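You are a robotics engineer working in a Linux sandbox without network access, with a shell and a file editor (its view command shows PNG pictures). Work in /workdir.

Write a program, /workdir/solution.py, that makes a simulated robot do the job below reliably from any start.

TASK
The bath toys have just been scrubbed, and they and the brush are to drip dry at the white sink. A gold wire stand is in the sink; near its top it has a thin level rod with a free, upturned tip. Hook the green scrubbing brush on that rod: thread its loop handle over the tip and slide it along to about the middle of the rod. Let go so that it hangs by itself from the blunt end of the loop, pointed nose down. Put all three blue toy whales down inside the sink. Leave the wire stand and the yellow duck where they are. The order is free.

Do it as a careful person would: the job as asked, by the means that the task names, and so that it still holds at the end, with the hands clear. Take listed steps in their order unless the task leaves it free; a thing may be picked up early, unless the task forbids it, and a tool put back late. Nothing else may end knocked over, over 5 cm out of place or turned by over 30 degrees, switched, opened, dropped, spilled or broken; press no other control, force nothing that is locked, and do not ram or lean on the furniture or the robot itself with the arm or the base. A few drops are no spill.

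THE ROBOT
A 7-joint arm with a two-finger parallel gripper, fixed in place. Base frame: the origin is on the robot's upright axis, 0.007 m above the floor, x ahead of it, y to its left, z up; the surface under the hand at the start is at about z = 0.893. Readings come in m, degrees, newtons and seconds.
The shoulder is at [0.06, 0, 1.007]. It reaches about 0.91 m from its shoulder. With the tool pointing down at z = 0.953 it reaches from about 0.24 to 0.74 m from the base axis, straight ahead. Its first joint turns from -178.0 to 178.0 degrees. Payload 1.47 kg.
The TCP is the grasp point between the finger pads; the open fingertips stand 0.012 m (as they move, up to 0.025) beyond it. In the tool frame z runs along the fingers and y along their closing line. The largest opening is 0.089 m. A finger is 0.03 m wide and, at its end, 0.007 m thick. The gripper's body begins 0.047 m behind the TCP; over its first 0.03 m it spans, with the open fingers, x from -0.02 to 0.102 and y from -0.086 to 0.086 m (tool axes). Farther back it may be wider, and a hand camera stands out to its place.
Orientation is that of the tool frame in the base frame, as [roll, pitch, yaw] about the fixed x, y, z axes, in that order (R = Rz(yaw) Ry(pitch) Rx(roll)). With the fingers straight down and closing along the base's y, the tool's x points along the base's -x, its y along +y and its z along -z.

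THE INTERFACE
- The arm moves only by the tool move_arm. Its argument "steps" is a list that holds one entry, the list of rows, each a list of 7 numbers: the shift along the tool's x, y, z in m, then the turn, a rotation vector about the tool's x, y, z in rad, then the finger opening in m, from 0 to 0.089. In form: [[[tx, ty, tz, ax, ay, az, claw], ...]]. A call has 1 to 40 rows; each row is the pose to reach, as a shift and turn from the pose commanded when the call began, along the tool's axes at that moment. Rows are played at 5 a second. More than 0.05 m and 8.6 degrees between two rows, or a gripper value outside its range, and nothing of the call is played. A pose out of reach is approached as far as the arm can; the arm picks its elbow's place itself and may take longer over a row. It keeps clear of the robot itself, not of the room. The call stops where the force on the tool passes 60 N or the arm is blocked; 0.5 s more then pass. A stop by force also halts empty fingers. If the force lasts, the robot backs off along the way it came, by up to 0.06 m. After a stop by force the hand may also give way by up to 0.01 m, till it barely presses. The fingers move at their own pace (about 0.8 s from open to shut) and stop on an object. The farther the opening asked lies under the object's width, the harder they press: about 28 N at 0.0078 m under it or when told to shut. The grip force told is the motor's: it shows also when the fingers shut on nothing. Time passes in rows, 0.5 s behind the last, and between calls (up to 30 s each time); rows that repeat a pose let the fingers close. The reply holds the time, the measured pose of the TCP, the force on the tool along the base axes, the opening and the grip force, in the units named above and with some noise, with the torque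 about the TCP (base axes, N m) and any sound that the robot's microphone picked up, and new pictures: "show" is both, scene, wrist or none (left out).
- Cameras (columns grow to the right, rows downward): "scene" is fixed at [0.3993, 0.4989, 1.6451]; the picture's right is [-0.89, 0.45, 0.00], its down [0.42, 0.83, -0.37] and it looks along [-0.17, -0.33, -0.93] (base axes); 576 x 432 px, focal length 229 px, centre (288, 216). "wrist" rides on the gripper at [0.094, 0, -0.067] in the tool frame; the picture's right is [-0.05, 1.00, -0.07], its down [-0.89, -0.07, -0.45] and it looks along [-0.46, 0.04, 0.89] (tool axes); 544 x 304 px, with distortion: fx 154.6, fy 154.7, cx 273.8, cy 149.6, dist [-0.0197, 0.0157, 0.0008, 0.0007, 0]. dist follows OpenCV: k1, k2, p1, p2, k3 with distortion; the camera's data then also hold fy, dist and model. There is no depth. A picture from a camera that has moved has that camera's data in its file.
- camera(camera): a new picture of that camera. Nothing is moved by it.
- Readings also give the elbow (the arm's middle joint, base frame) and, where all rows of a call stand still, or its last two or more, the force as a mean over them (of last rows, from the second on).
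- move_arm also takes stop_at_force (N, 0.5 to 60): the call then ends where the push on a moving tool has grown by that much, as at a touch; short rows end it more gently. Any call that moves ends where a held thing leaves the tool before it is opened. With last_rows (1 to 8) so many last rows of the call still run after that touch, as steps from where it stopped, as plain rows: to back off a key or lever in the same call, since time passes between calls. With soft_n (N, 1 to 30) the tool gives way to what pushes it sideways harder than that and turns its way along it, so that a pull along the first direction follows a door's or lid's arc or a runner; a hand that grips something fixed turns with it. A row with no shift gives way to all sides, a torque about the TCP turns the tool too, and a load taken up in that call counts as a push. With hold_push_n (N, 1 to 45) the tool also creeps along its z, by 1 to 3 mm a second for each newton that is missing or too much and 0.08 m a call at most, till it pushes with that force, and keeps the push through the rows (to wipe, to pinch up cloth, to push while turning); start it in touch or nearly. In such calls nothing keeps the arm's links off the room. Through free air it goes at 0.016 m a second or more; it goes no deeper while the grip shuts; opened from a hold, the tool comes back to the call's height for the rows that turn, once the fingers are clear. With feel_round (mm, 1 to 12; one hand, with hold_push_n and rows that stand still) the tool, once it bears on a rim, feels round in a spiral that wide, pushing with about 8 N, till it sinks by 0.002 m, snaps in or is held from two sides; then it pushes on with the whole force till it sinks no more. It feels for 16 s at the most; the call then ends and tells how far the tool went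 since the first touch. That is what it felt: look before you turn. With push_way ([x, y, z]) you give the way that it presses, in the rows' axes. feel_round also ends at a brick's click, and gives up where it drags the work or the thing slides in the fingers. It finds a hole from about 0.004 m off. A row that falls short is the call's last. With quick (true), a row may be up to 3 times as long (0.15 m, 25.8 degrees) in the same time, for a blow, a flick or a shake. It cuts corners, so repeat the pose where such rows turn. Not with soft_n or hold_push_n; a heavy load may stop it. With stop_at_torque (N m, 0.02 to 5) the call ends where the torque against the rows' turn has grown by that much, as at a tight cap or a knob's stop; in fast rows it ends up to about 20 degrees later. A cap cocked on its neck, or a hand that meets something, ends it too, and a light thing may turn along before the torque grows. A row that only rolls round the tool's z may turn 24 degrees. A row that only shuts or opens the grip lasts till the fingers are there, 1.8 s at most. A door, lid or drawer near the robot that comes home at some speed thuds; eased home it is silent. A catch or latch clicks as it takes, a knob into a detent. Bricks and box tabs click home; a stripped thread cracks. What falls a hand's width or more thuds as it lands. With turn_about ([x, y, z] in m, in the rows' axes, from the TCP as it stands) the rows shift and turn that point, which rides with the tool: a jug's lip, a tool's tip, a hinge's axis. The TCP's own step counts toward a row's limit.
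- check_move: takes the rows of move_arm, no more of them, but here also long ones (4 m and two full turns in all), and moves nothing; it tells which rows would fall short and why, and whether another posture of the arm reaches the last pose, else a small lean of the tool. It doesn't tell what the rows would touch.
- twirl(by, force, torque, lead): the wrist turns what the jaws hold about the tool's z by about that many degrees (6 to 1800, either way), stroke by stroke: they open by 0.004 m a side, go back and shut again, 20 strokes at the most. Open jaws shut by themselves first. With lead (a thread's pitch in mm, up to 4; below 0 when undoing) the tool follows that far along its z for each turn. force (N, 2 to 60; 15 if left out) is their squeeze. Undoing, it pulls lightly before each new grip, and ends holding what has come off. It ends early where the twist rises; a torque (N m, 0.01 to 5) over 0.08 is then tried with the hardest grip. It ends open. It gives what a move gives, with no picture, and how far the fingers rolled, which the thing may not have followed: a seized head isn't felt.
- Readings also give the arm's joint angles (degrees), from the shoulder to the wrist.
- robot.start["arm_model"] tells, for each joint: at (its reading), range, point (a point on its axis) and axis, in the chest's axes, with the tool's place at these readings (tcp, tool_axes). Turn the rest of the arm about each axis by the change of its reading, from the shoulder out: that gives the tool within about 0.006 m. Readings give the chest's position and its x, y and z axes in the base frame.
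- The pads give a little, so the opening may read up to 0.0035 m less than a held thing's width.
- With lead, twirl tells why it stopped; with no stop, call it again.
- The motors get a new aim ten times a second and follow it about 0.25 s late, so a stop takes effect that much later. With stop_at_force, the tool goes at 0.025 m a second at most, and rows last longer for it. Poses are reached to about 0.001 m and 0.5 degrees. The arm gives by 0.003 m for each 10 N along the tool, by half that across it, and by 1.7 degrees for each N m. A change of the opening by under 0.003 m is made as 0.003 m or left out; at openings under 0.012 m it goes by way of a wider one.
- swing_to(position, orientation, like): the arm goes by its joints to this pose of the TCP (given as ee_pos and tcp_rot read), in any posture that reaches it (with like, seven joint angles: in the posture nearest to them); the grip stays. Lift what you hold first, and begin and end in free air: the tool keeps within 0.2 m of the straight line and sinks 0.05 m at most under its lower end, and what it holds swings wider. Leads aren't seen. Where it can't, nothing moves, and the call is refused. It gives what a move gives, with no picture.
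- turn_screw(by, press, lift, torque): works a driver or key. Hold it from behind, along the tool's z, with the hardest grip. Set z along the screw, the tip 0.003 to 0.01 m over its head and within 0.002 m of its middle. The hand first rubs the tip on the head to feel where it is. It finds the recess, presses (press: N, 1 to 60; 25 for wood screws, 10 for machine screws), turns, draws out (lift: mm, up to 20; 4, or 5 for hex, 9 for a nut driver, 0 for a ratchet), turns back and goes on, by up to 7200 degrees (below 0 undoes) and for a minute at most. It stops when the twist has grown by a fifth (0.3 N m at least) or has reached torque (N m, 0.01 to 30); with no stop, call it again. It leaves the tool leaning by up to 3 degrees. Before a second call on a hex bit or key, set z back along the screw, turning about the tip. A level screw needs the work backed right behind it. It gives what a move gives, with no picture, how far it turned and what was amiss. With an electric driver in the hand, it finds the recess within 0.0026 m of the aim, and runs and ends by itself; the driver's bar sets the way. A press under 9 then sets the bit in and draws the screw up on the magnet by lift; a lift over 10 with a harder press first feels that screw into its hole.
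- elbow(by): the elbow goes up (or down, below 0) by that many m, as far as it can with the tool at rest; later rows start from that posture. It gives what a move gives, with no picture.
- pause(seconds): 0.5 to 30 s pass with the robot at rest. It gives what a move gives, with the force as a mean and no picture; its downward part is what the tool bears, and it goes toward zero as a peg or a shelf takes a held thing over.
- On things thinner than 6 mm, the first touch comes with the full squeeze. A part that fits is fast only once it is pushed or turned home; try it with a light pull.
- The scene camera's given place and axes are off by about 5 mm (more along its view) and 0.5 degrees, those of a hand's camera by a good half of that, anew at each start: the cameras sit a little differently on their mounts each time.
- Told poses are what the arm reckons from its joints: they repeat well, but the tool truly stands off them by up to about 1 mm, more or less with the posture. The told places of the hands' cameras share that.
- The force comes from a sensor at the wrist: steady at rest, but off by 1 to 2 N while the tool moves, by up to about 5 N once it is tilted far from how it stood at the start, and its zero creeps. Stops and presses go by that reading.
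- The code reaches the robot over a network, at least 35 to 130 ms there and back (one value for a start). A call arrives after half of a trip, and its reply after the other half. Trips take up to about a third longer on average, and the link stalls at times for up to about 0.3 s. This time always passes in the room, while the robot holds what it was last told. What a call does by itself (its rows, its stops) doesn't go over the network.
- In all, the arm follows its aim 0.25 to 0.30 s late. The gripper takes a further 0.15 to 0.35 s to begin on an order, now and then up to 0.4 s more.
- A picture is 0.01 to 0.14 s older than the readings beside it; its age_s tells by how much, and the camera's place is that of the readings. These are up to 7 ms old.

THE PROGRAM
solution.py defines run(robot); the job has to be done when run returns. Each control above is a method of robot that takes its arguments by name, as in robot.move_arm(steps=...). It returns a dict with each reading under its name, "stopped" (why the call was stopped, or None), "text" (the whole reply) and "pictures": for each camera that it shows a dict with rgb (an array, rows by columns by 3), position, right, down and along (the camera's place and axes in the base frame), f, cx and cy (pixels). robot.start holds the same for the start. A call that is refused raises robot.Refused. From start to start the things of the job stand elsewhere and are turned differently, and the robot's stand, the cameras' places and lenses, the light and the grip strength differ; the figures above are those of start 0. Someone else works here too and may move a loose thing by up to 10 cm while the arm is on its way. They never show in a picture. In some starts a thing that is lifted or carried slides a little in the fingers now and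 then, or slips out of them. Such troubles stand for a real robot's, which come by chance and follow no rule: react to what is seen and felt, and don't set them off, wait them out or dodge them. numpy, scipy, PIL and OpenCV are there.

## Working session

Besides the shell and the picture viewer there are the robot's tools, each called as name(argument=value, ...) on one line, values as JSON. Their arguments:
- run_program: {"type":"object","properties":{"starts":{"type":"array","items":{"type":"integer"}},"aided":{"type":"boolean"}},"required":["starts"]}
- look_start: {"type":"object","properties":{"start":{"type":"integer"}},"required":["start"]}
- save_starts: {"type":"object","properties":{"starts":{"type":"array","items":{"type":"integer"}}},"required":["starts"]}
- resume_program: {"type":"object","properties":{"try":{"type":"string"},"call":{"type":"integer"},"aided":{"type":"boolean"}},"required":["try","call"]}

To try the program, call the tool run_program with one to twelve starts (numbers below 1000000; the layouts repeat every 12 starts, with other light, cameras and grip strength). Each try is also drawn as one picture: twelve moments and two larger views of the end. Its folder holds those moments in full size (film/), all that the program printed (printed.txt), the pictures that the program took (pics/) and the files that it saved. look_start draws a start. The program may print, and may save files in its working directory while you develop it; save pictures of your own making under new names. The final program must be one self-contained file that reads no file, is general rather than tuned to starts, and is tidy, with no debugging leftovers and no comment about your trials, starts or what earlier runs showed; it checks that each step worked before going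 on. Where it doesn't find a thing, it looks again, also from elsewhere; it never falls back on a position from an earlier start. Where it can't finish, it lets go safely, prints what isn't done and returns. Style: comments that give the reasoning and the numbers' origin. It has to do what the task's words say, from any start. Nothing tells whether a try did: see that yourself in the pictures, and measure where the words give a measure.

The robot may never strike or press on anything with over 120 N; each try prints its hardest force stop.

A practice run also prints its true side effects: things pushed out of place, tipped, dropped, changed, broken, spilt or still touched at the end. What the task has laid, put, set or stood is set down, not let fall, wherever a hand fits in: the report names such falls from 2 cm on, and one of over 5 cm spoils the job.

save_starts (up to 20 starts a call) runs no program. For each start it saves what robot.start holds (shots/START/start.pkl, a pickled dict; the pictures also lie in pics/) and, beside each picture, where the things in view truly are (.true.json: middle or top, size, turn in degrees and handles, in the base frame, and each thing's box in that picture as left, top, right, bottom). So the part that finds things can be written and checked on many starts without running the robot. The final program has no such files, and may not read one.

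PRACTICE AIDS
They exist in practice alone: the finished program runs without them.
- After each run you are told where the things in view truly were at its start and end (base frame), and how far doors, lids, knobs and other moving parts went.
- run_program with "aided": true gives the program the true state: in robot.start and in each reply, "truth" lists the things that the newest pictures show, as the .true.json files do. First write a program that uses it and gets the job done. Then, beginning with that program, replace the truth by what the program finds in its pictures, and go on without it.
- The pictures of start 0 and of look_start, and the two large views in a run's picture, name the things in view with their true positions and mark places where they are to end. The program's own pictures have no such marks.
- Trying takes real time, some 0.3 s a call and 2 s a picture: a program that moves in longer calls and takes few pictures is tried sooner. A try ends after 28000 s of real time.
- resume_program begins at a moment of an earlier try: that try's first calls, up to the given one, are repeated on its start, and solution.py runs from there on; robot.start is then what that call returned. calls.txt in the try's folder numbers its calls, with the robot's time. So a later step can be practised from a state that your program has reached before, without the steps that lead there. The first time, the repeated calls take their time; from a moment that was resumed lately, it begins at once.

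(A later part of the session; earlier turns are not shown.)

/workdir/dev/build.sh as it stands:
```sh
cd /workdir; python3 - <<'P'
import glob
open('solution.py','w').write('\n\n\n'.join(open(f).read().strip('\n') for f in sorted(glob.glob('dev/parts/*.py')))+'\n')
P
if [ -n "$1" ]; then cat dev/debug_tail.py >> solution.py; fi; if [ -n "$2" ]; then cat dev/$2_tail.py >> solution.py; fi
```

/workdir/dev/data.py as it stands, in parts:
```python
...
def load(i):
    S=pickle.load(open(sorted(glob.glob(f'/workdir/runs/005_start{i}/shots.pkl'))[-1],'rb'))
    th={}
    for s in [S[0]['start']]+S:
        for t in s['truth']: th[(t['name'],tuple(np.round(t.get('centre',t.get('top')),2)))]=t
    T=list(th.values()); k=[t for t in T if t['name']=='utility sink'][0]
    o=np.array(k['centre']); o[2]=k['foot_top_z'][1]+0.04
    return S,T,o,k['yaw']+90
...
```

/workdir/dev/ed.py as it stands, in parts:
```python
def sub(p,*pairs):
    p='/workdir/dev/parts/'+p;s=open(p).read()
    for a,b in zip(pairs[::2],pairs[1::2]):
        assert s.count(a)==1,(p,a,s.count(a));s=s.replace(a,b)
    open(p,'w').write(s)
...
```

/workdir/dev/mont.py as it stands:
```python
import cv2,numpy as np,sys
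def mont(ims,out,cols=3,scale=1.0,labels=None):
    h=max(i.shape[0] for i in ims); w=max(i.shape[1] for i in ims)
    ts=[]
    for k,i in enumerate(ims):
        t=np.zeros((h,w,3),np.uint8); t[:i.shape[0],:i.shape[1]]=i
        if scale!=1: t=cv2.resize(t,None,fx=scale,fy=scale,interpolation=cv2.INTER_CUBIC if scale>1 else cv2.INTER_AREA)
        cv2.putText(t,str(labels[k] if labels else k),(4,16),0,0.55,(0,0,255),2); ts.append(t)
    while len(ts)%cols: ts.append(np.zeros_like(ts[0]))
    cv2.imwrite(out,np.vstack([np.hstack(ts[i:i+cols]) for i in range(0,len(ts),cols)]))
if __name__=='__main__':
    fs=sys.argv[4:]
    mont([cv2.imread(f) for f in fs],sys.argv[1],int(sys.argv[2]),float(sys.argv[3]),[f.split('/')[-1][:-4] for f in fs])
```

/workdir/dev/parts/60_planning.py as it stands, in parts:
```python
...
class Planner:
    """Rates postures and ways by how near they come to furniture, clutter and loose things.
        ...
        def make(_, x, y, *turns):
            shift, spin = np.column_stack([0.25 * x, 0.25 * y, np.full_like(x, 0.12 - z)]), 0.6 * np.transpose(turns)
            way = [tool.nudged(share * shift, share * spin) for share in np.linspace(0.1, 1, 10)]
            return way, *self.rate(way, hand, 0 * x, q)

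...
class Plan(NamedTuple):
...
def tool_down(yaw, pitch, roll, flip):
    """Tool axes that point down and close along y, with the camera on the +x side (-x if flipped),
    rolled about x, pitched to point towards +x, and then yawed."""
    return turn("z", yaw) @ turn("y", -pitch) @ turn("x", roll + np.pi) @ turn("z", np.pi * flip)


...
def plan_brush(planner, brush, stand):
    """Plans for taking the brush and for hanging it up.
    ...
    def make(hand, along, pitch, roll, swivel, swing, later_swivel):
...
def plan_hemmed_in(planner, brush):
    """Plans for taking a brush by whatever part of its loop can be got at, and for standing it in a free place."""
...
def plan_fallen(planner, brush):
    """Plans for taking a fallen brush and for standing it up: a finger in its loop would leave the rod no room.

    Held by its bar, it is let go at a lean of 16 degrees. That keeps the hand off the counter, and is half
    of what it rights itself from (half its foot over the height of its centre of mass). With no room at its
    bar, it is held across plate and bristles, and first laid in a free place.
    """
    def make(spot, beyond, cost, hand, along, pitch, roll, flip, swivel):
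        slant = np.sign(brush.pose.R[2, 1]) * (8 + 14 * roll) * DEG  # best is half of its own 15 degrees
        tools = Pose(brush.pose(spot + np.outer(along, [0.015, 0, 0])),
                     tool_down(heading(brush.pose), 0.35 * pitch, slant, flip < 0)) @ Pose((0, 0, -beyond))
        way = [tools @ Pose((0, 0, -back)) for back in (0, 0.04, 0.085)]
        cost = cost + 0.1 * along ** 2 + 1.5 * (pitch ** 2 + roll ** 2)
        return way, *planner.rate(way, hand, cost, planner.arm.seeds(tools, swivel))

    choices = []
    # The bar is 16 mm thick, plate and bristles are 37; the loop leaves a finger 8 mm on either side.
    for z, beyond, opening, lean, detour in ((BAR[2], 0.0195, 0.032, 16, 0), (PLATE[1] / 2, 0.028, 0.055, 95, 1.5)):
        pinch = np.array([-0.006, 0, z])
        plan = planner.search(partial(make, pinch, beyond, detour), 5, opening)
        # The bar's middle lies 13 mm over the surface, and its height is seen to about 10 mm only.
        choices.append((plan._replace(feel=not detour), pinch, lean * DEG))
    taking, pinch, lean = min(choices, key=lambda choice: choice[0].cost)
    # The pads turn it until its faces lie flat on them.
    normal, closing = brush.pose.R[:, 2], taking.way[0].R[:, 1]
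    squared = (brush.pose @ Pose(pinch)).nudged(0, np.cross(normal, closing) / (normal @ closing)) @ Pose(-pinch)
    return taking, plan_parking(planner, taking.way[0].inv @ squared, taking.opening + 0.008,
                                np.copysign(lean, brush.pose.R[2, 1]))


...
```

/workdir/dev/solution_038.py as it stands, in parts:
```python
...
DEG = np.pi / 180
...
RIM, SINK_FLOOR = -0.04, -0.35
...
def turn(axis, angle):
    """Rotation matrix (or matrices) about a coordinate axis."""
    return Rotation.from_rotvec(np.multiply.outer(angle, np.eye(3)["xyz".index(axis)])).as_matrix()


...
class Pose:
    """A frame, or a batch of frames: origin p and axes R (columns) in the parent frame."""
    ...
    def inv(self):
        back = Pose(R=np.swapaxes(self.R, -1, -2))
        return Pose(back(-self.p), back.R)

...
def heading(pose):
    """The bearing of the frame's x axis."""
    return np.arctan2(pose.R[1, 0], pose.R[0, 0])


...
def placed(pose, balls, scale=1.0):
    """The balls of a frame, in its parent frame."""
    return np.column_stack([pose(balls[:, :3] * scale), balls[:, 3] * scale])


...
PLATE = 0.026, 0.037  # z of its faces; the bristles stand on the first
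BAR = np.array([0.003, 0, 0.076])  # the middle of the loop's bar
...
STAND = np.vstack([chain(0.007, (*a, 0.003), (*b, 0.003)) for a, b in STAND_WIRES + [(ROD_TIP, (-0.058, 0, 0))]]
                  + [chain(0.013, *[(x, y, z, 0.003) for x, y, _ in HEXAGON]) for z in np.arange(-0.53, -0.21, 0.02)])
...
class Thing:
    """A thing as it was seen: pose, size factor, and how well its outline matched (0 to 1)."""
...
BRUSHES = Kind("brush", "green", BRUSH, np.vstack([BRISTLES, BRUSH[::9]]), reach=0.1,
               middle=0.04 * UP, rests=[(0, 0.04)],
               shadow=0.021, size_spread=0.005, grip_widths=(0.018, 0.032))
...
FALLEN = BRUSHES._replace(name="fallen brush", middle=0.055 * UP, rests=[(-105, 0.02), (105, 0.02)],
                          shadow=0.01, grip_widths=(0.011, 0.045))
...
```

resume_program(try="038_start143", call=95)

```text
start 143: the program ran to its end; ended at 568 s after 262 calls; force stops 0; side effects: none; picture: runs/040_start143/film.png
truly, at the start (base frame, m): scrubbing brush middle [0.616, 0.127, 0.948], turned 100.0 degrees; roll stand arm top [0.568, -0.148, 1.09], turned -81.0 degrees; toy whale middle [0.547, 0.25, 0.931], turned -155.0 degrees; utility sink middle [0.697, -0.275, 0.436], turned -88.0 degrees; toy whale middle [0.529, 0.4, 0.931], turned -21.0 degrees; toy whale middle [0.406, 0.267, 0.931], turned 123.0 degrees; shower gel bottle flip lid middle [0.458, 0.11, 1.093], turned to -0.0 degrees (shut 0.0, open 150.0); shower gel bottle middle [0.458, 0.11, 0.998], turned -153.0 degrees
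truly, at the end (base frame, m): scrubbing brush middle [0.571, -0.144, 1.036], turned 100.0 degrees; roll stand arm top [0.572, -0.15, 1.09], turned -79.0 degrees; toy whale middle [0.532, -0.436, 0.581], turned 131.0 degrees; utility sink middle [0.697, -0.275, 0.436], turned -88.0 degrees; toy whale middle [0.541, -0.352, 0.581], turned -146.0 degrees; toy whale middle [0.615, -0.387, 0.581], turned -171.0 degrees; tap spout middle [0.86, -0.269, 1.136], turned to 0.0 degrees (shut 0.0, open 60.0)
truly, parts that move: shower gel bottle flip lid turns from 0 (shut) to 150 (open) degrees: -0 at the start, -0 to -0 on the way, -0 at the end; self tan bottle flip lid turns from 0 (shut) to 150 (open) degrees: -0 at the start, -0 to -0 on the way, -0 at the end; tap spout turns from 0 (shut) to 60 (open) degrees: 0 at the start, 0 to 0 on the way, 0 at the end; serum bottle flip lid turns from 0 (shut) to 150 (open) degrees: -0 at the start, -0 to -0 on the way, -0 at the end; hand soap pump slides from 0 (shut) to 12 (open) mm: -0 at the start, -0 to -0 on the way, -0 at the end; hot tap turns from 0 (shut) to 85 (open) degrees: 0 at the start, 0 to 0 on the way, 0 at the end; cold tap turns from 0 (shut) to 85 (open) degrees: -0 at the start, -0 to -0 on the way, -0 at the end; second counter drawer slides from 0 (shut) to 390 (open) mm: 0 at the start, 0 to 0 on the way, 0 at the end
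The brush hangs on the rod and the whales are in the sink.
```

```bash
cd /workdir && grep -n -E "plan_|route|^   #" runs/040_start143/log.txt | sed -n '18,62p' | cut -c1-210; python3 - <<'E'
import sys,glob;sys.path[:0]=['dev']
import cv2
from mont import mont
F=sorted(glob.glob('runs/040_start143/film/*'));F=F[:1]+F[3:8]
mont([cv2.imread(f)[100:330,170:470] for f in F],'v/m.png',3,1.5,[f.split('/')[-1] for f in F])
E
```

```text
19:   #34 t178 swing p[ 0.54  -0.249  1.282] q[-18  -4  -9  81  -1  72   1] F[-0.1, 0.2, 0.1] w0.0889 dq [10  0 -9  0 -1  0  1] 
20:   #36 t179 swing p[ 0.551 -0.401  1.282] q[-40  11   1  67   0  65   0] F[0.0, 0.3, 0.1] w0.0889 dq [-1  0  1  0  0  0  0] 
41: plan_brush [1.9s] cost 223.10 room[-0.234  0.073 -0.269] z[-0.06 -0.15 -0.99] arm -21(#16) hand -26 fing -1 op0.060 || cost 3.33 room[-0.239  0.15   0.156] z[-0.   -0.93 -0.37] arm 3(#18) hand 40 fing 19 op
42:   #38 t200 move_ p[ 0.552 -0.401  1.283] q[-40  11   1  66   0  66   0] F[-0.1, 0.2, 0.2] w0.0433  
43: route [0.0s] 1 risk 0.00
44:   #39 t202 swing p[ 0.478 -0.26   0.704] q[-20  72 -35  61  41 105  14] F[0.4, -0.4, 1.6] w0.0433 dq [0 0 0 0 0 0 0] 
46:   #41 t203 move_ p[ 0.485 -0.265  0.702] q[-22  74 -34  56  41 107  15] F[0.5, -0.4, 1.2] w0.0433  
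48:   #43 t206 move_ p[ 0.478 -0.255  0.658] q[-22  77 -33  58  42 102  14] F[0.5, -0.7, 0.8] w0.0433  
50:   #45 t208 move_ p[ 0.474 -0.248  0.628] q[-21  80 -32  58  42  99  13] F[0.0, -1.1, 0.8] w0.0433  
52:   #47 t210 move_ p[ 0.473 -0.248  0.627] q[-21  80 -32  58  42  99  13] F[0.1, -0.5, 1.9] w0.0281  
53:   #48 t211 move_ p[ 0.483 -0.264  0.7  ] q[-22  73 -32  57  39 105  15] F[-0.1, -0.2, 0.3] w0.0281  
54: route [11.1s] 6 risk 0.08
55:   #49 t224 swing p[ 0.493 -0.293  0.765] q[-20  64 -35  62  35 103   7] F[0.3, -0.4, -0.3] w0.0281 dq [-1  0  1  0  0  0  0] 
56:   #50 t225 swing p[ 0.512 -0.351  0.898] q[-16  50 -41  62  28  99  -7] F[0.3, 0.2, -0.9] w0.0273 dq [ 0  0 -1  0  0  0  0] 
57:   #51 t226 swing p[ 0.462 -0.366  1.19 ] q[-41   6  -4  77   4  84  15] F[0.5, -0.3, -1.2] w0.0273 dq [0 0 0 0 0 0 0] 
58:   #52 t228 swing p[ 0.38  -0.142  1.367] q[-17 -11 -22  64  26 115  15] F[-0.3, -0.4, -0.5] w0.0273 dq [1 0 0 0 0 0 0] 
59:   #53 t231 swing p[0.586 0.053 1.314] q[  7  -1  -6  71  10  81 -72] F[-0.1, -0.5, -0.5] w0.0273 dq [-6  0  6  0  0  0  0] 
60:   #54 t233 swing p[0.565 0.431 1.271] q[  37    8    5   78   -7   47 -159] F[-0.1, -0.8, 0.2] w0.0273 dq [-6  0  6  0 -2  0  1] 
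61:   #55 t235 swing p[0.571 0.513 1.083] q[  50   20   -4   94  -17   21 -144] F[-0.4, -0.5, 0.2] w0.0273 dq [-2  0  2  0 -2  0  1] 
62:   #56 t239 move_ p[0.571 0.513 0.994] q[  52   25   -8  100  -24    9 -136] F[-0.4, -0.8, 0.2] w0.0273  
63:   #57 t242 move_ p[0.571 0.513 0.98 ] q[  53   27  -10  101  -25    7 -134] F[-0.3, -1.3, 2.0] w0.0273  stopped in row 14: the force on the tool changed by as much as was asked; the commanded po
64:   #58 t244 move_ p[0.571 0.513 0.979] q[  52   26   -9  101  -25    7 -134] F[-0.5, -0.6, 1.4] w0.0601  
65:   #59 t247 move_ p[0.523 0.479 1.035] q[  54   12  -10  112  -28   12 -133] F[-0.1, -0.8, 0.9] w0.0601  
66:   #60 t248 move_ p[0.523 0.48  1.107] q[  52    8   -5  105  -20   22 -141] F[-0.4, -0.4, 0.9] w0.0601  
67: plan_whale [2.0s] cost 0.01 room[-0.262  0.555  0.03 ] z[-0.12 -0.09 -0.99] arm 155(#20) hand 46 fing 11 op0.076 || cost 0.06 room[-0.083 -0.104 -0.317] z[-0.04 -0.01 -1.  ] arm 34(#11) hand 15 fing 11 op0.
68:   #61 t252 move_ p[0.523 0.479 1.107] q[  52    8   -5  105  -20   22 -141] F[0.0, -0.7, 1.0] w0.0760  
69: route [0.0s] 1 risk 0.00
70:   #62 t256 swing p[0.415 0.273 1.015] q[ 49   2 -11 106   0  81   2] F[0.8, 0.3, 0.2] w0.0760 dq [ 12   0 -12   0   0   0   0] 
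72:   #64 t257 move_ p[0.416 0.275 1.014] q[ 48   2 -11 106   1  81   2] F[0.5, 0.2, 0.3] w0.0760  
74:   #66 t260 move_ p[0.416 0.274 0.97 ] q[ 48   3 -11 112   0  74   2] F[0.3, -0.1, 0.2] w0.0760  
76:   #68 t262 move_ p[0.413 0.273 0.939] q[ 48   4 -10 115   1  69   3] F[0.6, 0.5, -0.1] w0.0760  
78:   #70 t264 move_ p[0.413 0.273 0.939] q[ 48   4 -10 116   1  69   3] F[0.2, 0.5, 0.2] w0.0472  
79:   #71 t265 move_ p[0.416 0.275 1.014] q[ 47   2 -10 106   0  81   2] F[0.4, 0.3, -0.1] w0.0472  
80: route [0.2s] 3 risk 0.00
81:   #72 t269 swing p[ 0.623 -0.282  1.274] q[ -25   17   -2   55   -1   78 -126] F[0.1, 0.0, 0.1] w0.0472 dq [ 2  0 -3  1  1  0  0] 
82:   #73 t271 swing p[ 0.479 -0.37   1.153] q[ -42   19    2   62   -3   96 -137] F[0.6, 0.2, -0.2] w0.0468 dq [0 0 0 0 0 0 0] 
83:   #74 t273 swing p[ 0.568 -0.407  0.994] q[ -40   42    3   52   -4   87 -137] F[0.5, 0.1, 0.1] w0.0468 dq [ 1  0 -2  0  1  0 -1] 
84:   #75 t278 move_ p[ 0.614 -0.384  0.625] q[ -36   74    4   58   -7   51 -131] F[0.3, 0.3, -0.1] w0.0468  
85:   #76 t279 move_ p[ 0.618 -0.381  0.605] q[ -35   77    3   54   -7   51 -130] F[0.5, -0.2, 0.2] w0.0468  
86:   #77 t282 move_ p[ 0.618 -0.381  0.591] q[ -36   80    4   51   -7   51 -131] F[0.5, 0.3, 0.4] w0.0468  stopped in row 12: the force on the tool changed by as much as was asked; the commanded po
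87:   #78 t284 move_ p[ 0.618 -0.381  0.591] q[ -36   80    4   51   -7   51 -131] F[0.8, 0.3, 0.3] w0.0644  
88:   #79 t286 move_ p[ 0.607 -0.385  0.671] q[ -37   65    4   65   -7   51 -131] F[0.2, 0.1, 0.7] w0.0644  
90:   #81 t290 move_ p[ 0.568 -0.407  0.994] q[ -41   42    6   53   -6   87 -136] F[0.2, 0.0, 0.4] w0.0644  
91: plan_whale [3.2s] cost 0.01 room[-0.131  0.536  0.031] z[ 0.04 -0.06 -1.  ] arm 72(#13) hand 42 fing 12 op0.076 || cost 0.05 room[-0.157 -0.149 -0.317] z[-0.23 -0.19 -0.96] arm 26(#12) hand 17 fing 10 op0.0
92:   #82 t295 move_ p[ 0.569 -0.407  0.993] q[ -41   42    6   53   -6   87 -136] F[0.2, 0.0, 0.2] w0.0757  
```

View /workdir/v/m.png

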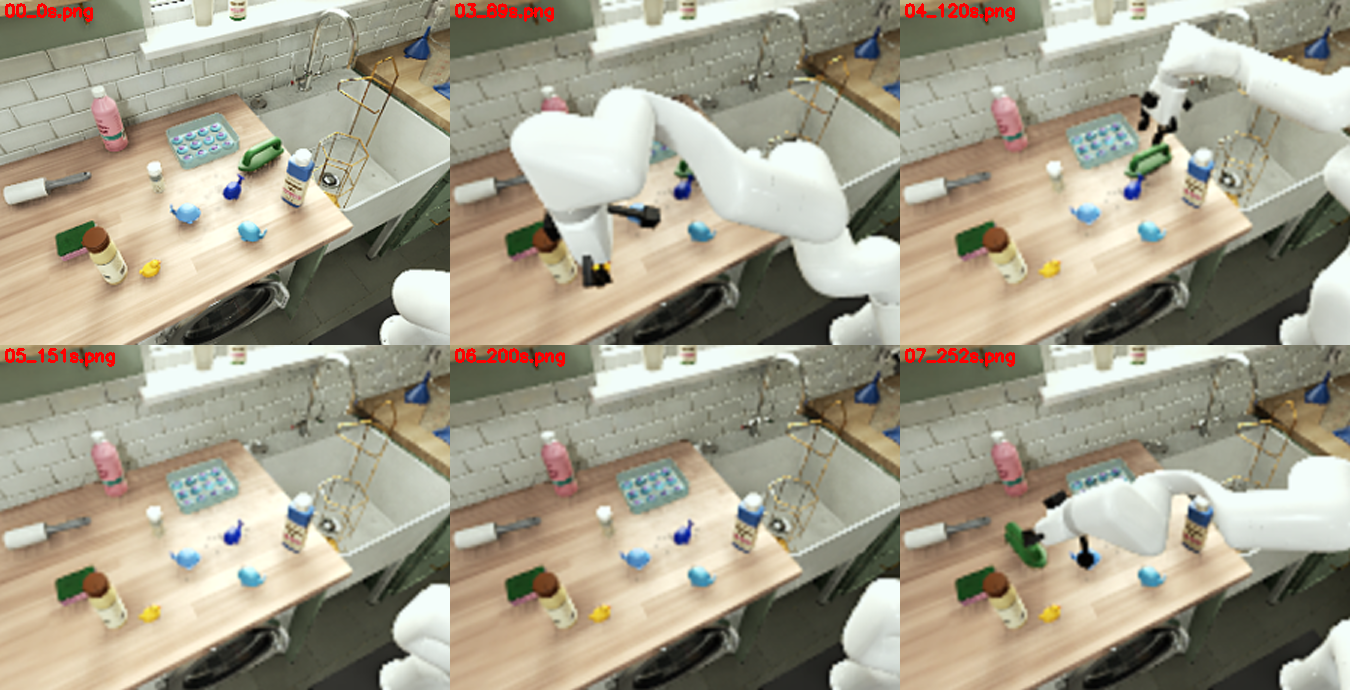

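```bash
cd /workdir; python3 - <<'E'
import sys;sys.path[:0]=['dev']
from ed import sub
sub('60_planning.py','def make(spot, beyond, cost, hand,','def make(spot, beyond, steepest, cost, hand,',
'tool_down(heading(brush.pose), 0.35 * pitch, slant, flip < 0)) @ Pose((0, 0, -beyond))','tool_down(heading(brush.pose), steepest * pitch, slant, flip < 0)) @ Pose((0, 0, -beyond))',
'''    for z, beyond, opening, lean, detour in ((BAR[2], 0.0195, 0.032, 16, 0), (PLATE[1] / 2, 0.028, 0.055, 95, 1.5)):
''','''    # The plate stands high enough for fingers that come in at a slant.
    for z, beyond, opening, steepest, lean, detour in ((BAR[2], 0.0195, 0.032, 20, 16, 0),
                                                       (PLATE[1] / 2, 0.028, 0.055, 45, 95, 1.5)):
''','partial(make, pinch, beyond, detour)','partial(make, pinch, beyond, steepest * DEG, detour)')
E
sh dev/build.sh; cat > dev/t_cover.py <<'E'
from t_reach143 import *
import glob,importlib.util
sp=importlib.util.spec_from_file_location('old','dev/solution_038.py');old=importlib.util.module_from_spec(sp);sp.loader.exec_module(old)
so.plan_parking=old.plan_parking=lambda *a:None
rng=np.random.default_rng(int(sys.argv[1]));R={'up':[],'side':[]}
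for f in sorted(glob.glob('cache/full/038*.pkl'))[int(sys.argv[1])::2]:
    S,room,stand,T,C=pickle.load(open(f,'rb'));P=Planner(arm,room,C,[placed(stand,STAND)],rng);bk=room.inv(stand((0,-.02,0)))
    for kind in('up','side'):
        n=0
        while n<5:
            xy=rng.uniform([-.27,-.1],[.1,.25]);Rm=turn('z',rng.uniform(-3.14,3.14))@turn('x',0 if kind=='up' else rng.choice([-105,105])*DEG)
            K=BRUSHES if kind=='up' else FALLEN;b=Thing(K,room@Pose((*xy,SINK_FLOOR+K.rests[0][1]),Rm)@Pose(-K.middle));B=placed(room.inv,b.bulk)
            if (B[:,0]-B[:,3]).min()<-.277 or (B[:,0]+B[:,3]).max()>.155 or (B[:,1]+B[:,3]).max()>.25 or (np.hypot(*(B[:,:2]-bk[:2]).T)-B[:,3]).min()<.072:continue
            n+=1
            if kind=='up':
                a=plan_brush(P,b,stand)[0].cost;c=min(a,plan_hemmed_in(P,b)[0].cost) if a>5 else a
            else:a=old.plan_fallen(P,b)[0].cost;c=plan_fallen(P,b)[0].cost
            R[kind].append((a,c))
            if c>8:print(kind,f[-7:-4],xy.round(2),round(heading(room.inv@b.pose)/DEG),round(a,1),round(c,1),'basket',bk[:2].round(2))
for k,r in R.items():print(k,len(r),(np.array(r)<8).sum(0))
E
export OMP_NUM_THREADS=1 OPENBLAS_NUM_THREADS=1; (python3 dev/t_cover.py 0 > /tmp/a 2>&1 & python3 dev/t_cover.py 1 >/tmp/b 2>&1; wait); cat /tmp/a /tmp/b
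```

```text
up 136 [-0.02  0.07] 44 57.8 8.2 basket [-0.12  0.11]
up 136 [0.1  0.17] 78 44.6 28.1 basket [-0.12  0.11]
side 136 [0.06 0.16] -2 39.5 39.6 basket [-0.12  0.11]
side 138 [0.01 0.11] 38 15.5 10.7 basket [-0.14  0.12]
side 140 [0.02 0.16] -2 9.5 9.1 basket [-0.14  0.13]
up 142 [0.03 0.03] -139 81.8 25.9 basket [-0.13  0.11]
side 142 [-0.1  -0.04] -123 20.9 20.9 basket [-0.13  0.11]
side 142 [-0.05 -0.06] 121 26.6 26.3 basket [-0.13  0.11]
side 142 [ 0.02 -0.09] 107 inf inf basket [-0.13  0.11]
side 142 [-0.09 -0.04] -178 15.4 15.1 basket [-0.13  0.11]
side 144 [0.05 0.14] 165 19.1 19.1 basket [-0.12  0.12]
up 30 [24 27]
side 30 [21 22]
side 137 [0.05 0.18] 2 11.1 10.7 basket [-0.13  0.11]
side 137 [0.05 0.11] 28 9.0 8.3 basket [-0.13  0.11]
side 137 [0.03 0.12] -10 14.7 14.2 basket [-0.13  0.11]
up 139 [ 0.09 -0.05] 91 inf 8.1 basket [-0.13  0.13]
side 139 [0.05 0.15] 134 21.2 20.9 basket [-0.13  0.13]
up 143 [ 0.08 -0.01] -41 36.6 15.6 basket [-0.12  0.11]
up 143 [0.02 0.05] 126 18.9 13.5 basket [-0.12  0.11]
side 143 [0.05 0.13] -67 18.1 18.0 basket [-0.12  0.11]
side 145 [0.06 0.14] -21 23.7 23.6 basket [-0.14  0.13]
up 30 [24 27]
side 30 [23 24]
```

```bash
cd /workdir && python3 - <<'E'
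import sys;sys.path[:0]=['dev']
from ed import sub
sub('60_planning.py','def make(spot, beyond, steepest, cost, hand,','def make(spot, beyond, cost, hand,',
'steepest * pitch, slant','0.35 * pitch, slant',
'''    # The plate stands high enough for fingers that come in at a slant.
    for z, beyond, opening, steepest, lean, detour in ((BAR[2], 0.0195, 0.032, 20, 16, 0),
                                                       (PLATE[1] / 2, 0.028, 0.055, 45, 95, 1.5)):
''','''    for z, beyond, opening, lean, detour in ((BAR[2], 0.0195, 0.032, 16, 0), (PLATE[1] / 2, 0.028, 0.055, 95, 1.5)):
''','partial(make, pinch, beyond, steepest * DEG, detour)','partial(make, pinch, beyond, detour)')
E
sh dev/build.sh; diff dev/solution_038.py solution.py; awk 'length>120{print FILENAME":"FNR}' solution.py; python3 -m pyflakes solution.py 2>/dev/null; python3 -c "import solution"; cp solution.py dev/solution_041.py; rm -rf dev/parts_041; cp -r dev/parts dev/parts_041
```

```text
11c11
< slipped out and fallen on its side is first stood up again.
---
> fallen on its side, or is hemmed in, is first stood in a free place.
675c675,687
< def carve_heights(views, room, plane, floor, known):
---
> def strangeness_on_white(rgb, seen):
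>     """The same in the sink, where a clear bottle with a white cap differs from its ground by a tenth only.
> 
>     The glaze has no grain, and its shade changes by under 5 % within 15 cells, so more than that is a thing.
>     """
>     step = np.log((rgb + np.float32(20)) / (cv2.medianBlur(rgb, 15) + np.float32(20)))
>     shade = step.mean(axis=2)
>     contrast = np.hypot(shade, 2 * np.linalg.norm(step - shade[..., None], axis=2))
>     faint = cv2.morphologyEx(np.interp(contrast, (0.05, 0.07), (0, 1)), cv2.MORPH_CLOSE, np.ones((3, 3)))
>     return np.maximum(strangeness(rgb, seen), faint)
> 
> 
> def carve_heights(views, room, plane, floor, known, strange):
678c690
<     A point is filled where three in four of the views that see it see something strange there.
---
>     A point is filled where three in four of the views that see it see something `strange` there.
688c700
<             plans.append((eye, np.dstack([strangeness(rgb, seen) * seen, seen]).astype(np.float32)))
---
>             plans.append((eye, np.dstack([strange(rgb, seen) * seen, seen]).astype(np.float32)))
714c726
<     heights = carve_heights(views, room, grid, 0, known + [0, 0, 0, 0.004])
---
>     heights = carve_heights(views, room, grid, 0, known + [0, 0, 0, 0.004], strangeness)
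719,720c731,732
<     # A hull rises like a tent over a broad thing. A coloured patch that all views agree on at
<     # the height of a sponge or a tub, and that is broader than any bottle, is such a thing's top.
---
>     # A hull rises like a tent over a broad thing. A coloured patch of a sponge's size or more, that the views
>     # agree on at the height of a sponge or a tub, is such a thing's top; a bottle's goes on 6 cm higher.
722,725c734,737
<         patches, _ = ndimage.label(ndimage.binary_closing(
<             (colour_votes(views, colour, room(grid + top * UP)) > 0.6)
<             & ~footprint(grid, known, 0.006), iterations=2))
<         broad = (np.bincount(patches.ravel())[patches] * 0.004 ** 2 > 0.0045) & (patches > 0)
---
>         here, higher = (colour_votes(views, colour, room(grid + z * UP)) > 0.6 for z in (top, top + 0.06))
>         patches, _ = ndimage.label(ndimage.binary_closing(here & ~footprint(grid, known, 0.006), iterations=2))
>         cells, tall = np.bincount(patches.ravel()), np.bincount(patches.ravel(), higher.ravel())
>         broad = ((cells * 0.004 ** 2 > 0.0042) & (tall < cells / 2))[patches] & (patches > 0)
739c751
<     heights = carve_heights(views, room, grid, SINK_FLOOR, known)
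---
>     heights = carve_heights(views, room, grid, SINK_FLOOR, known, strangeness_on_white)
923a936,946
>     def shaft(self, q, hand):
>         """From a posture down in the sink, those on the freest straight way to 12 cm over the counter."""
>         def make(_, x, y, *turns):
>             shift, spin = np.column_stack([0.25 * x, 0.25 * y, np.full_like(x, 0.12 - z)]), 0.6 * np.transpose(turns)
>             way = [tool.nudged(share * shift, share * spin) for share in np.linspace(0.1, 1, 10)]
>             return way, *self.rate(way, hand, 0 * x, q)
> 
>         tool = self.arm.pose(q)
>         z = self.room.inv(tool.p)[2]
>         return self.search(make, 5, 0, 300).postures if z < RIM else np.empty((0, 7))
> 
939c962,963
<         nodes = np.vstack([start, via[np.argsort(self.risk(via, hand, 0.03).round(1), kind="stable")[:70]], goal])
---
>         via = via[np.argsort(self.risk(via, hand, 0.03).round(1), kind="stable")[:70]]
>         nodes = np.vstack([start, via, self.shaft(start, hand), self.shaft(goal, hand), goal])
1072a1097,1110
> def plan_hemmed_in(planner, brush):
>     """Plans for taking a brush by whatever part of its loop can be got at, and for standing it in a free place."""
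>     def make(hand, along, pitch, roll, flip, swivel):
>         # The fingertips go 1 cm past the loop, which bends down at both ends.
>         spots = BAR + np.column_stack([np.interp(along, (-1, 1), (-0.058, 0.042)), 0 * along, -0.008 * along ** 8])
>         grips = Pose(spots, tool_down(0, 55 * DEG * pitch, 15 * DEG * roll, flip < 0)) @ Pose((0, 0, -BAR_DEPTH))
>         way = picking_way(brush.pose @ grips)
>         cost = 0.5 * (along ** 2 + pitch ** 2) + roll ** 2
>         return way, *planner.rate(way, hand, cost, planner.arm.seeds(way[0], swivel))
> 
>     taking = planner.search(make, 5, 0.043, 3000)  # 9 mm on either side of the loop
>     return taking, plan_parking(planner, taking.way[0].inv @ brush.pose, BRUSH_OPENING, 0)
> 
> 
1508a1547,1550
>             if taking.cost > leaving.cost + 5:  # the grip that it is hung up by would mean several touches
>                 detour = plan_hemmed_in(planner, thing)
>                 if detour[0].cost < taking.cost / 2:
>                     leave, (taking, leaving) = self.park, detour
```

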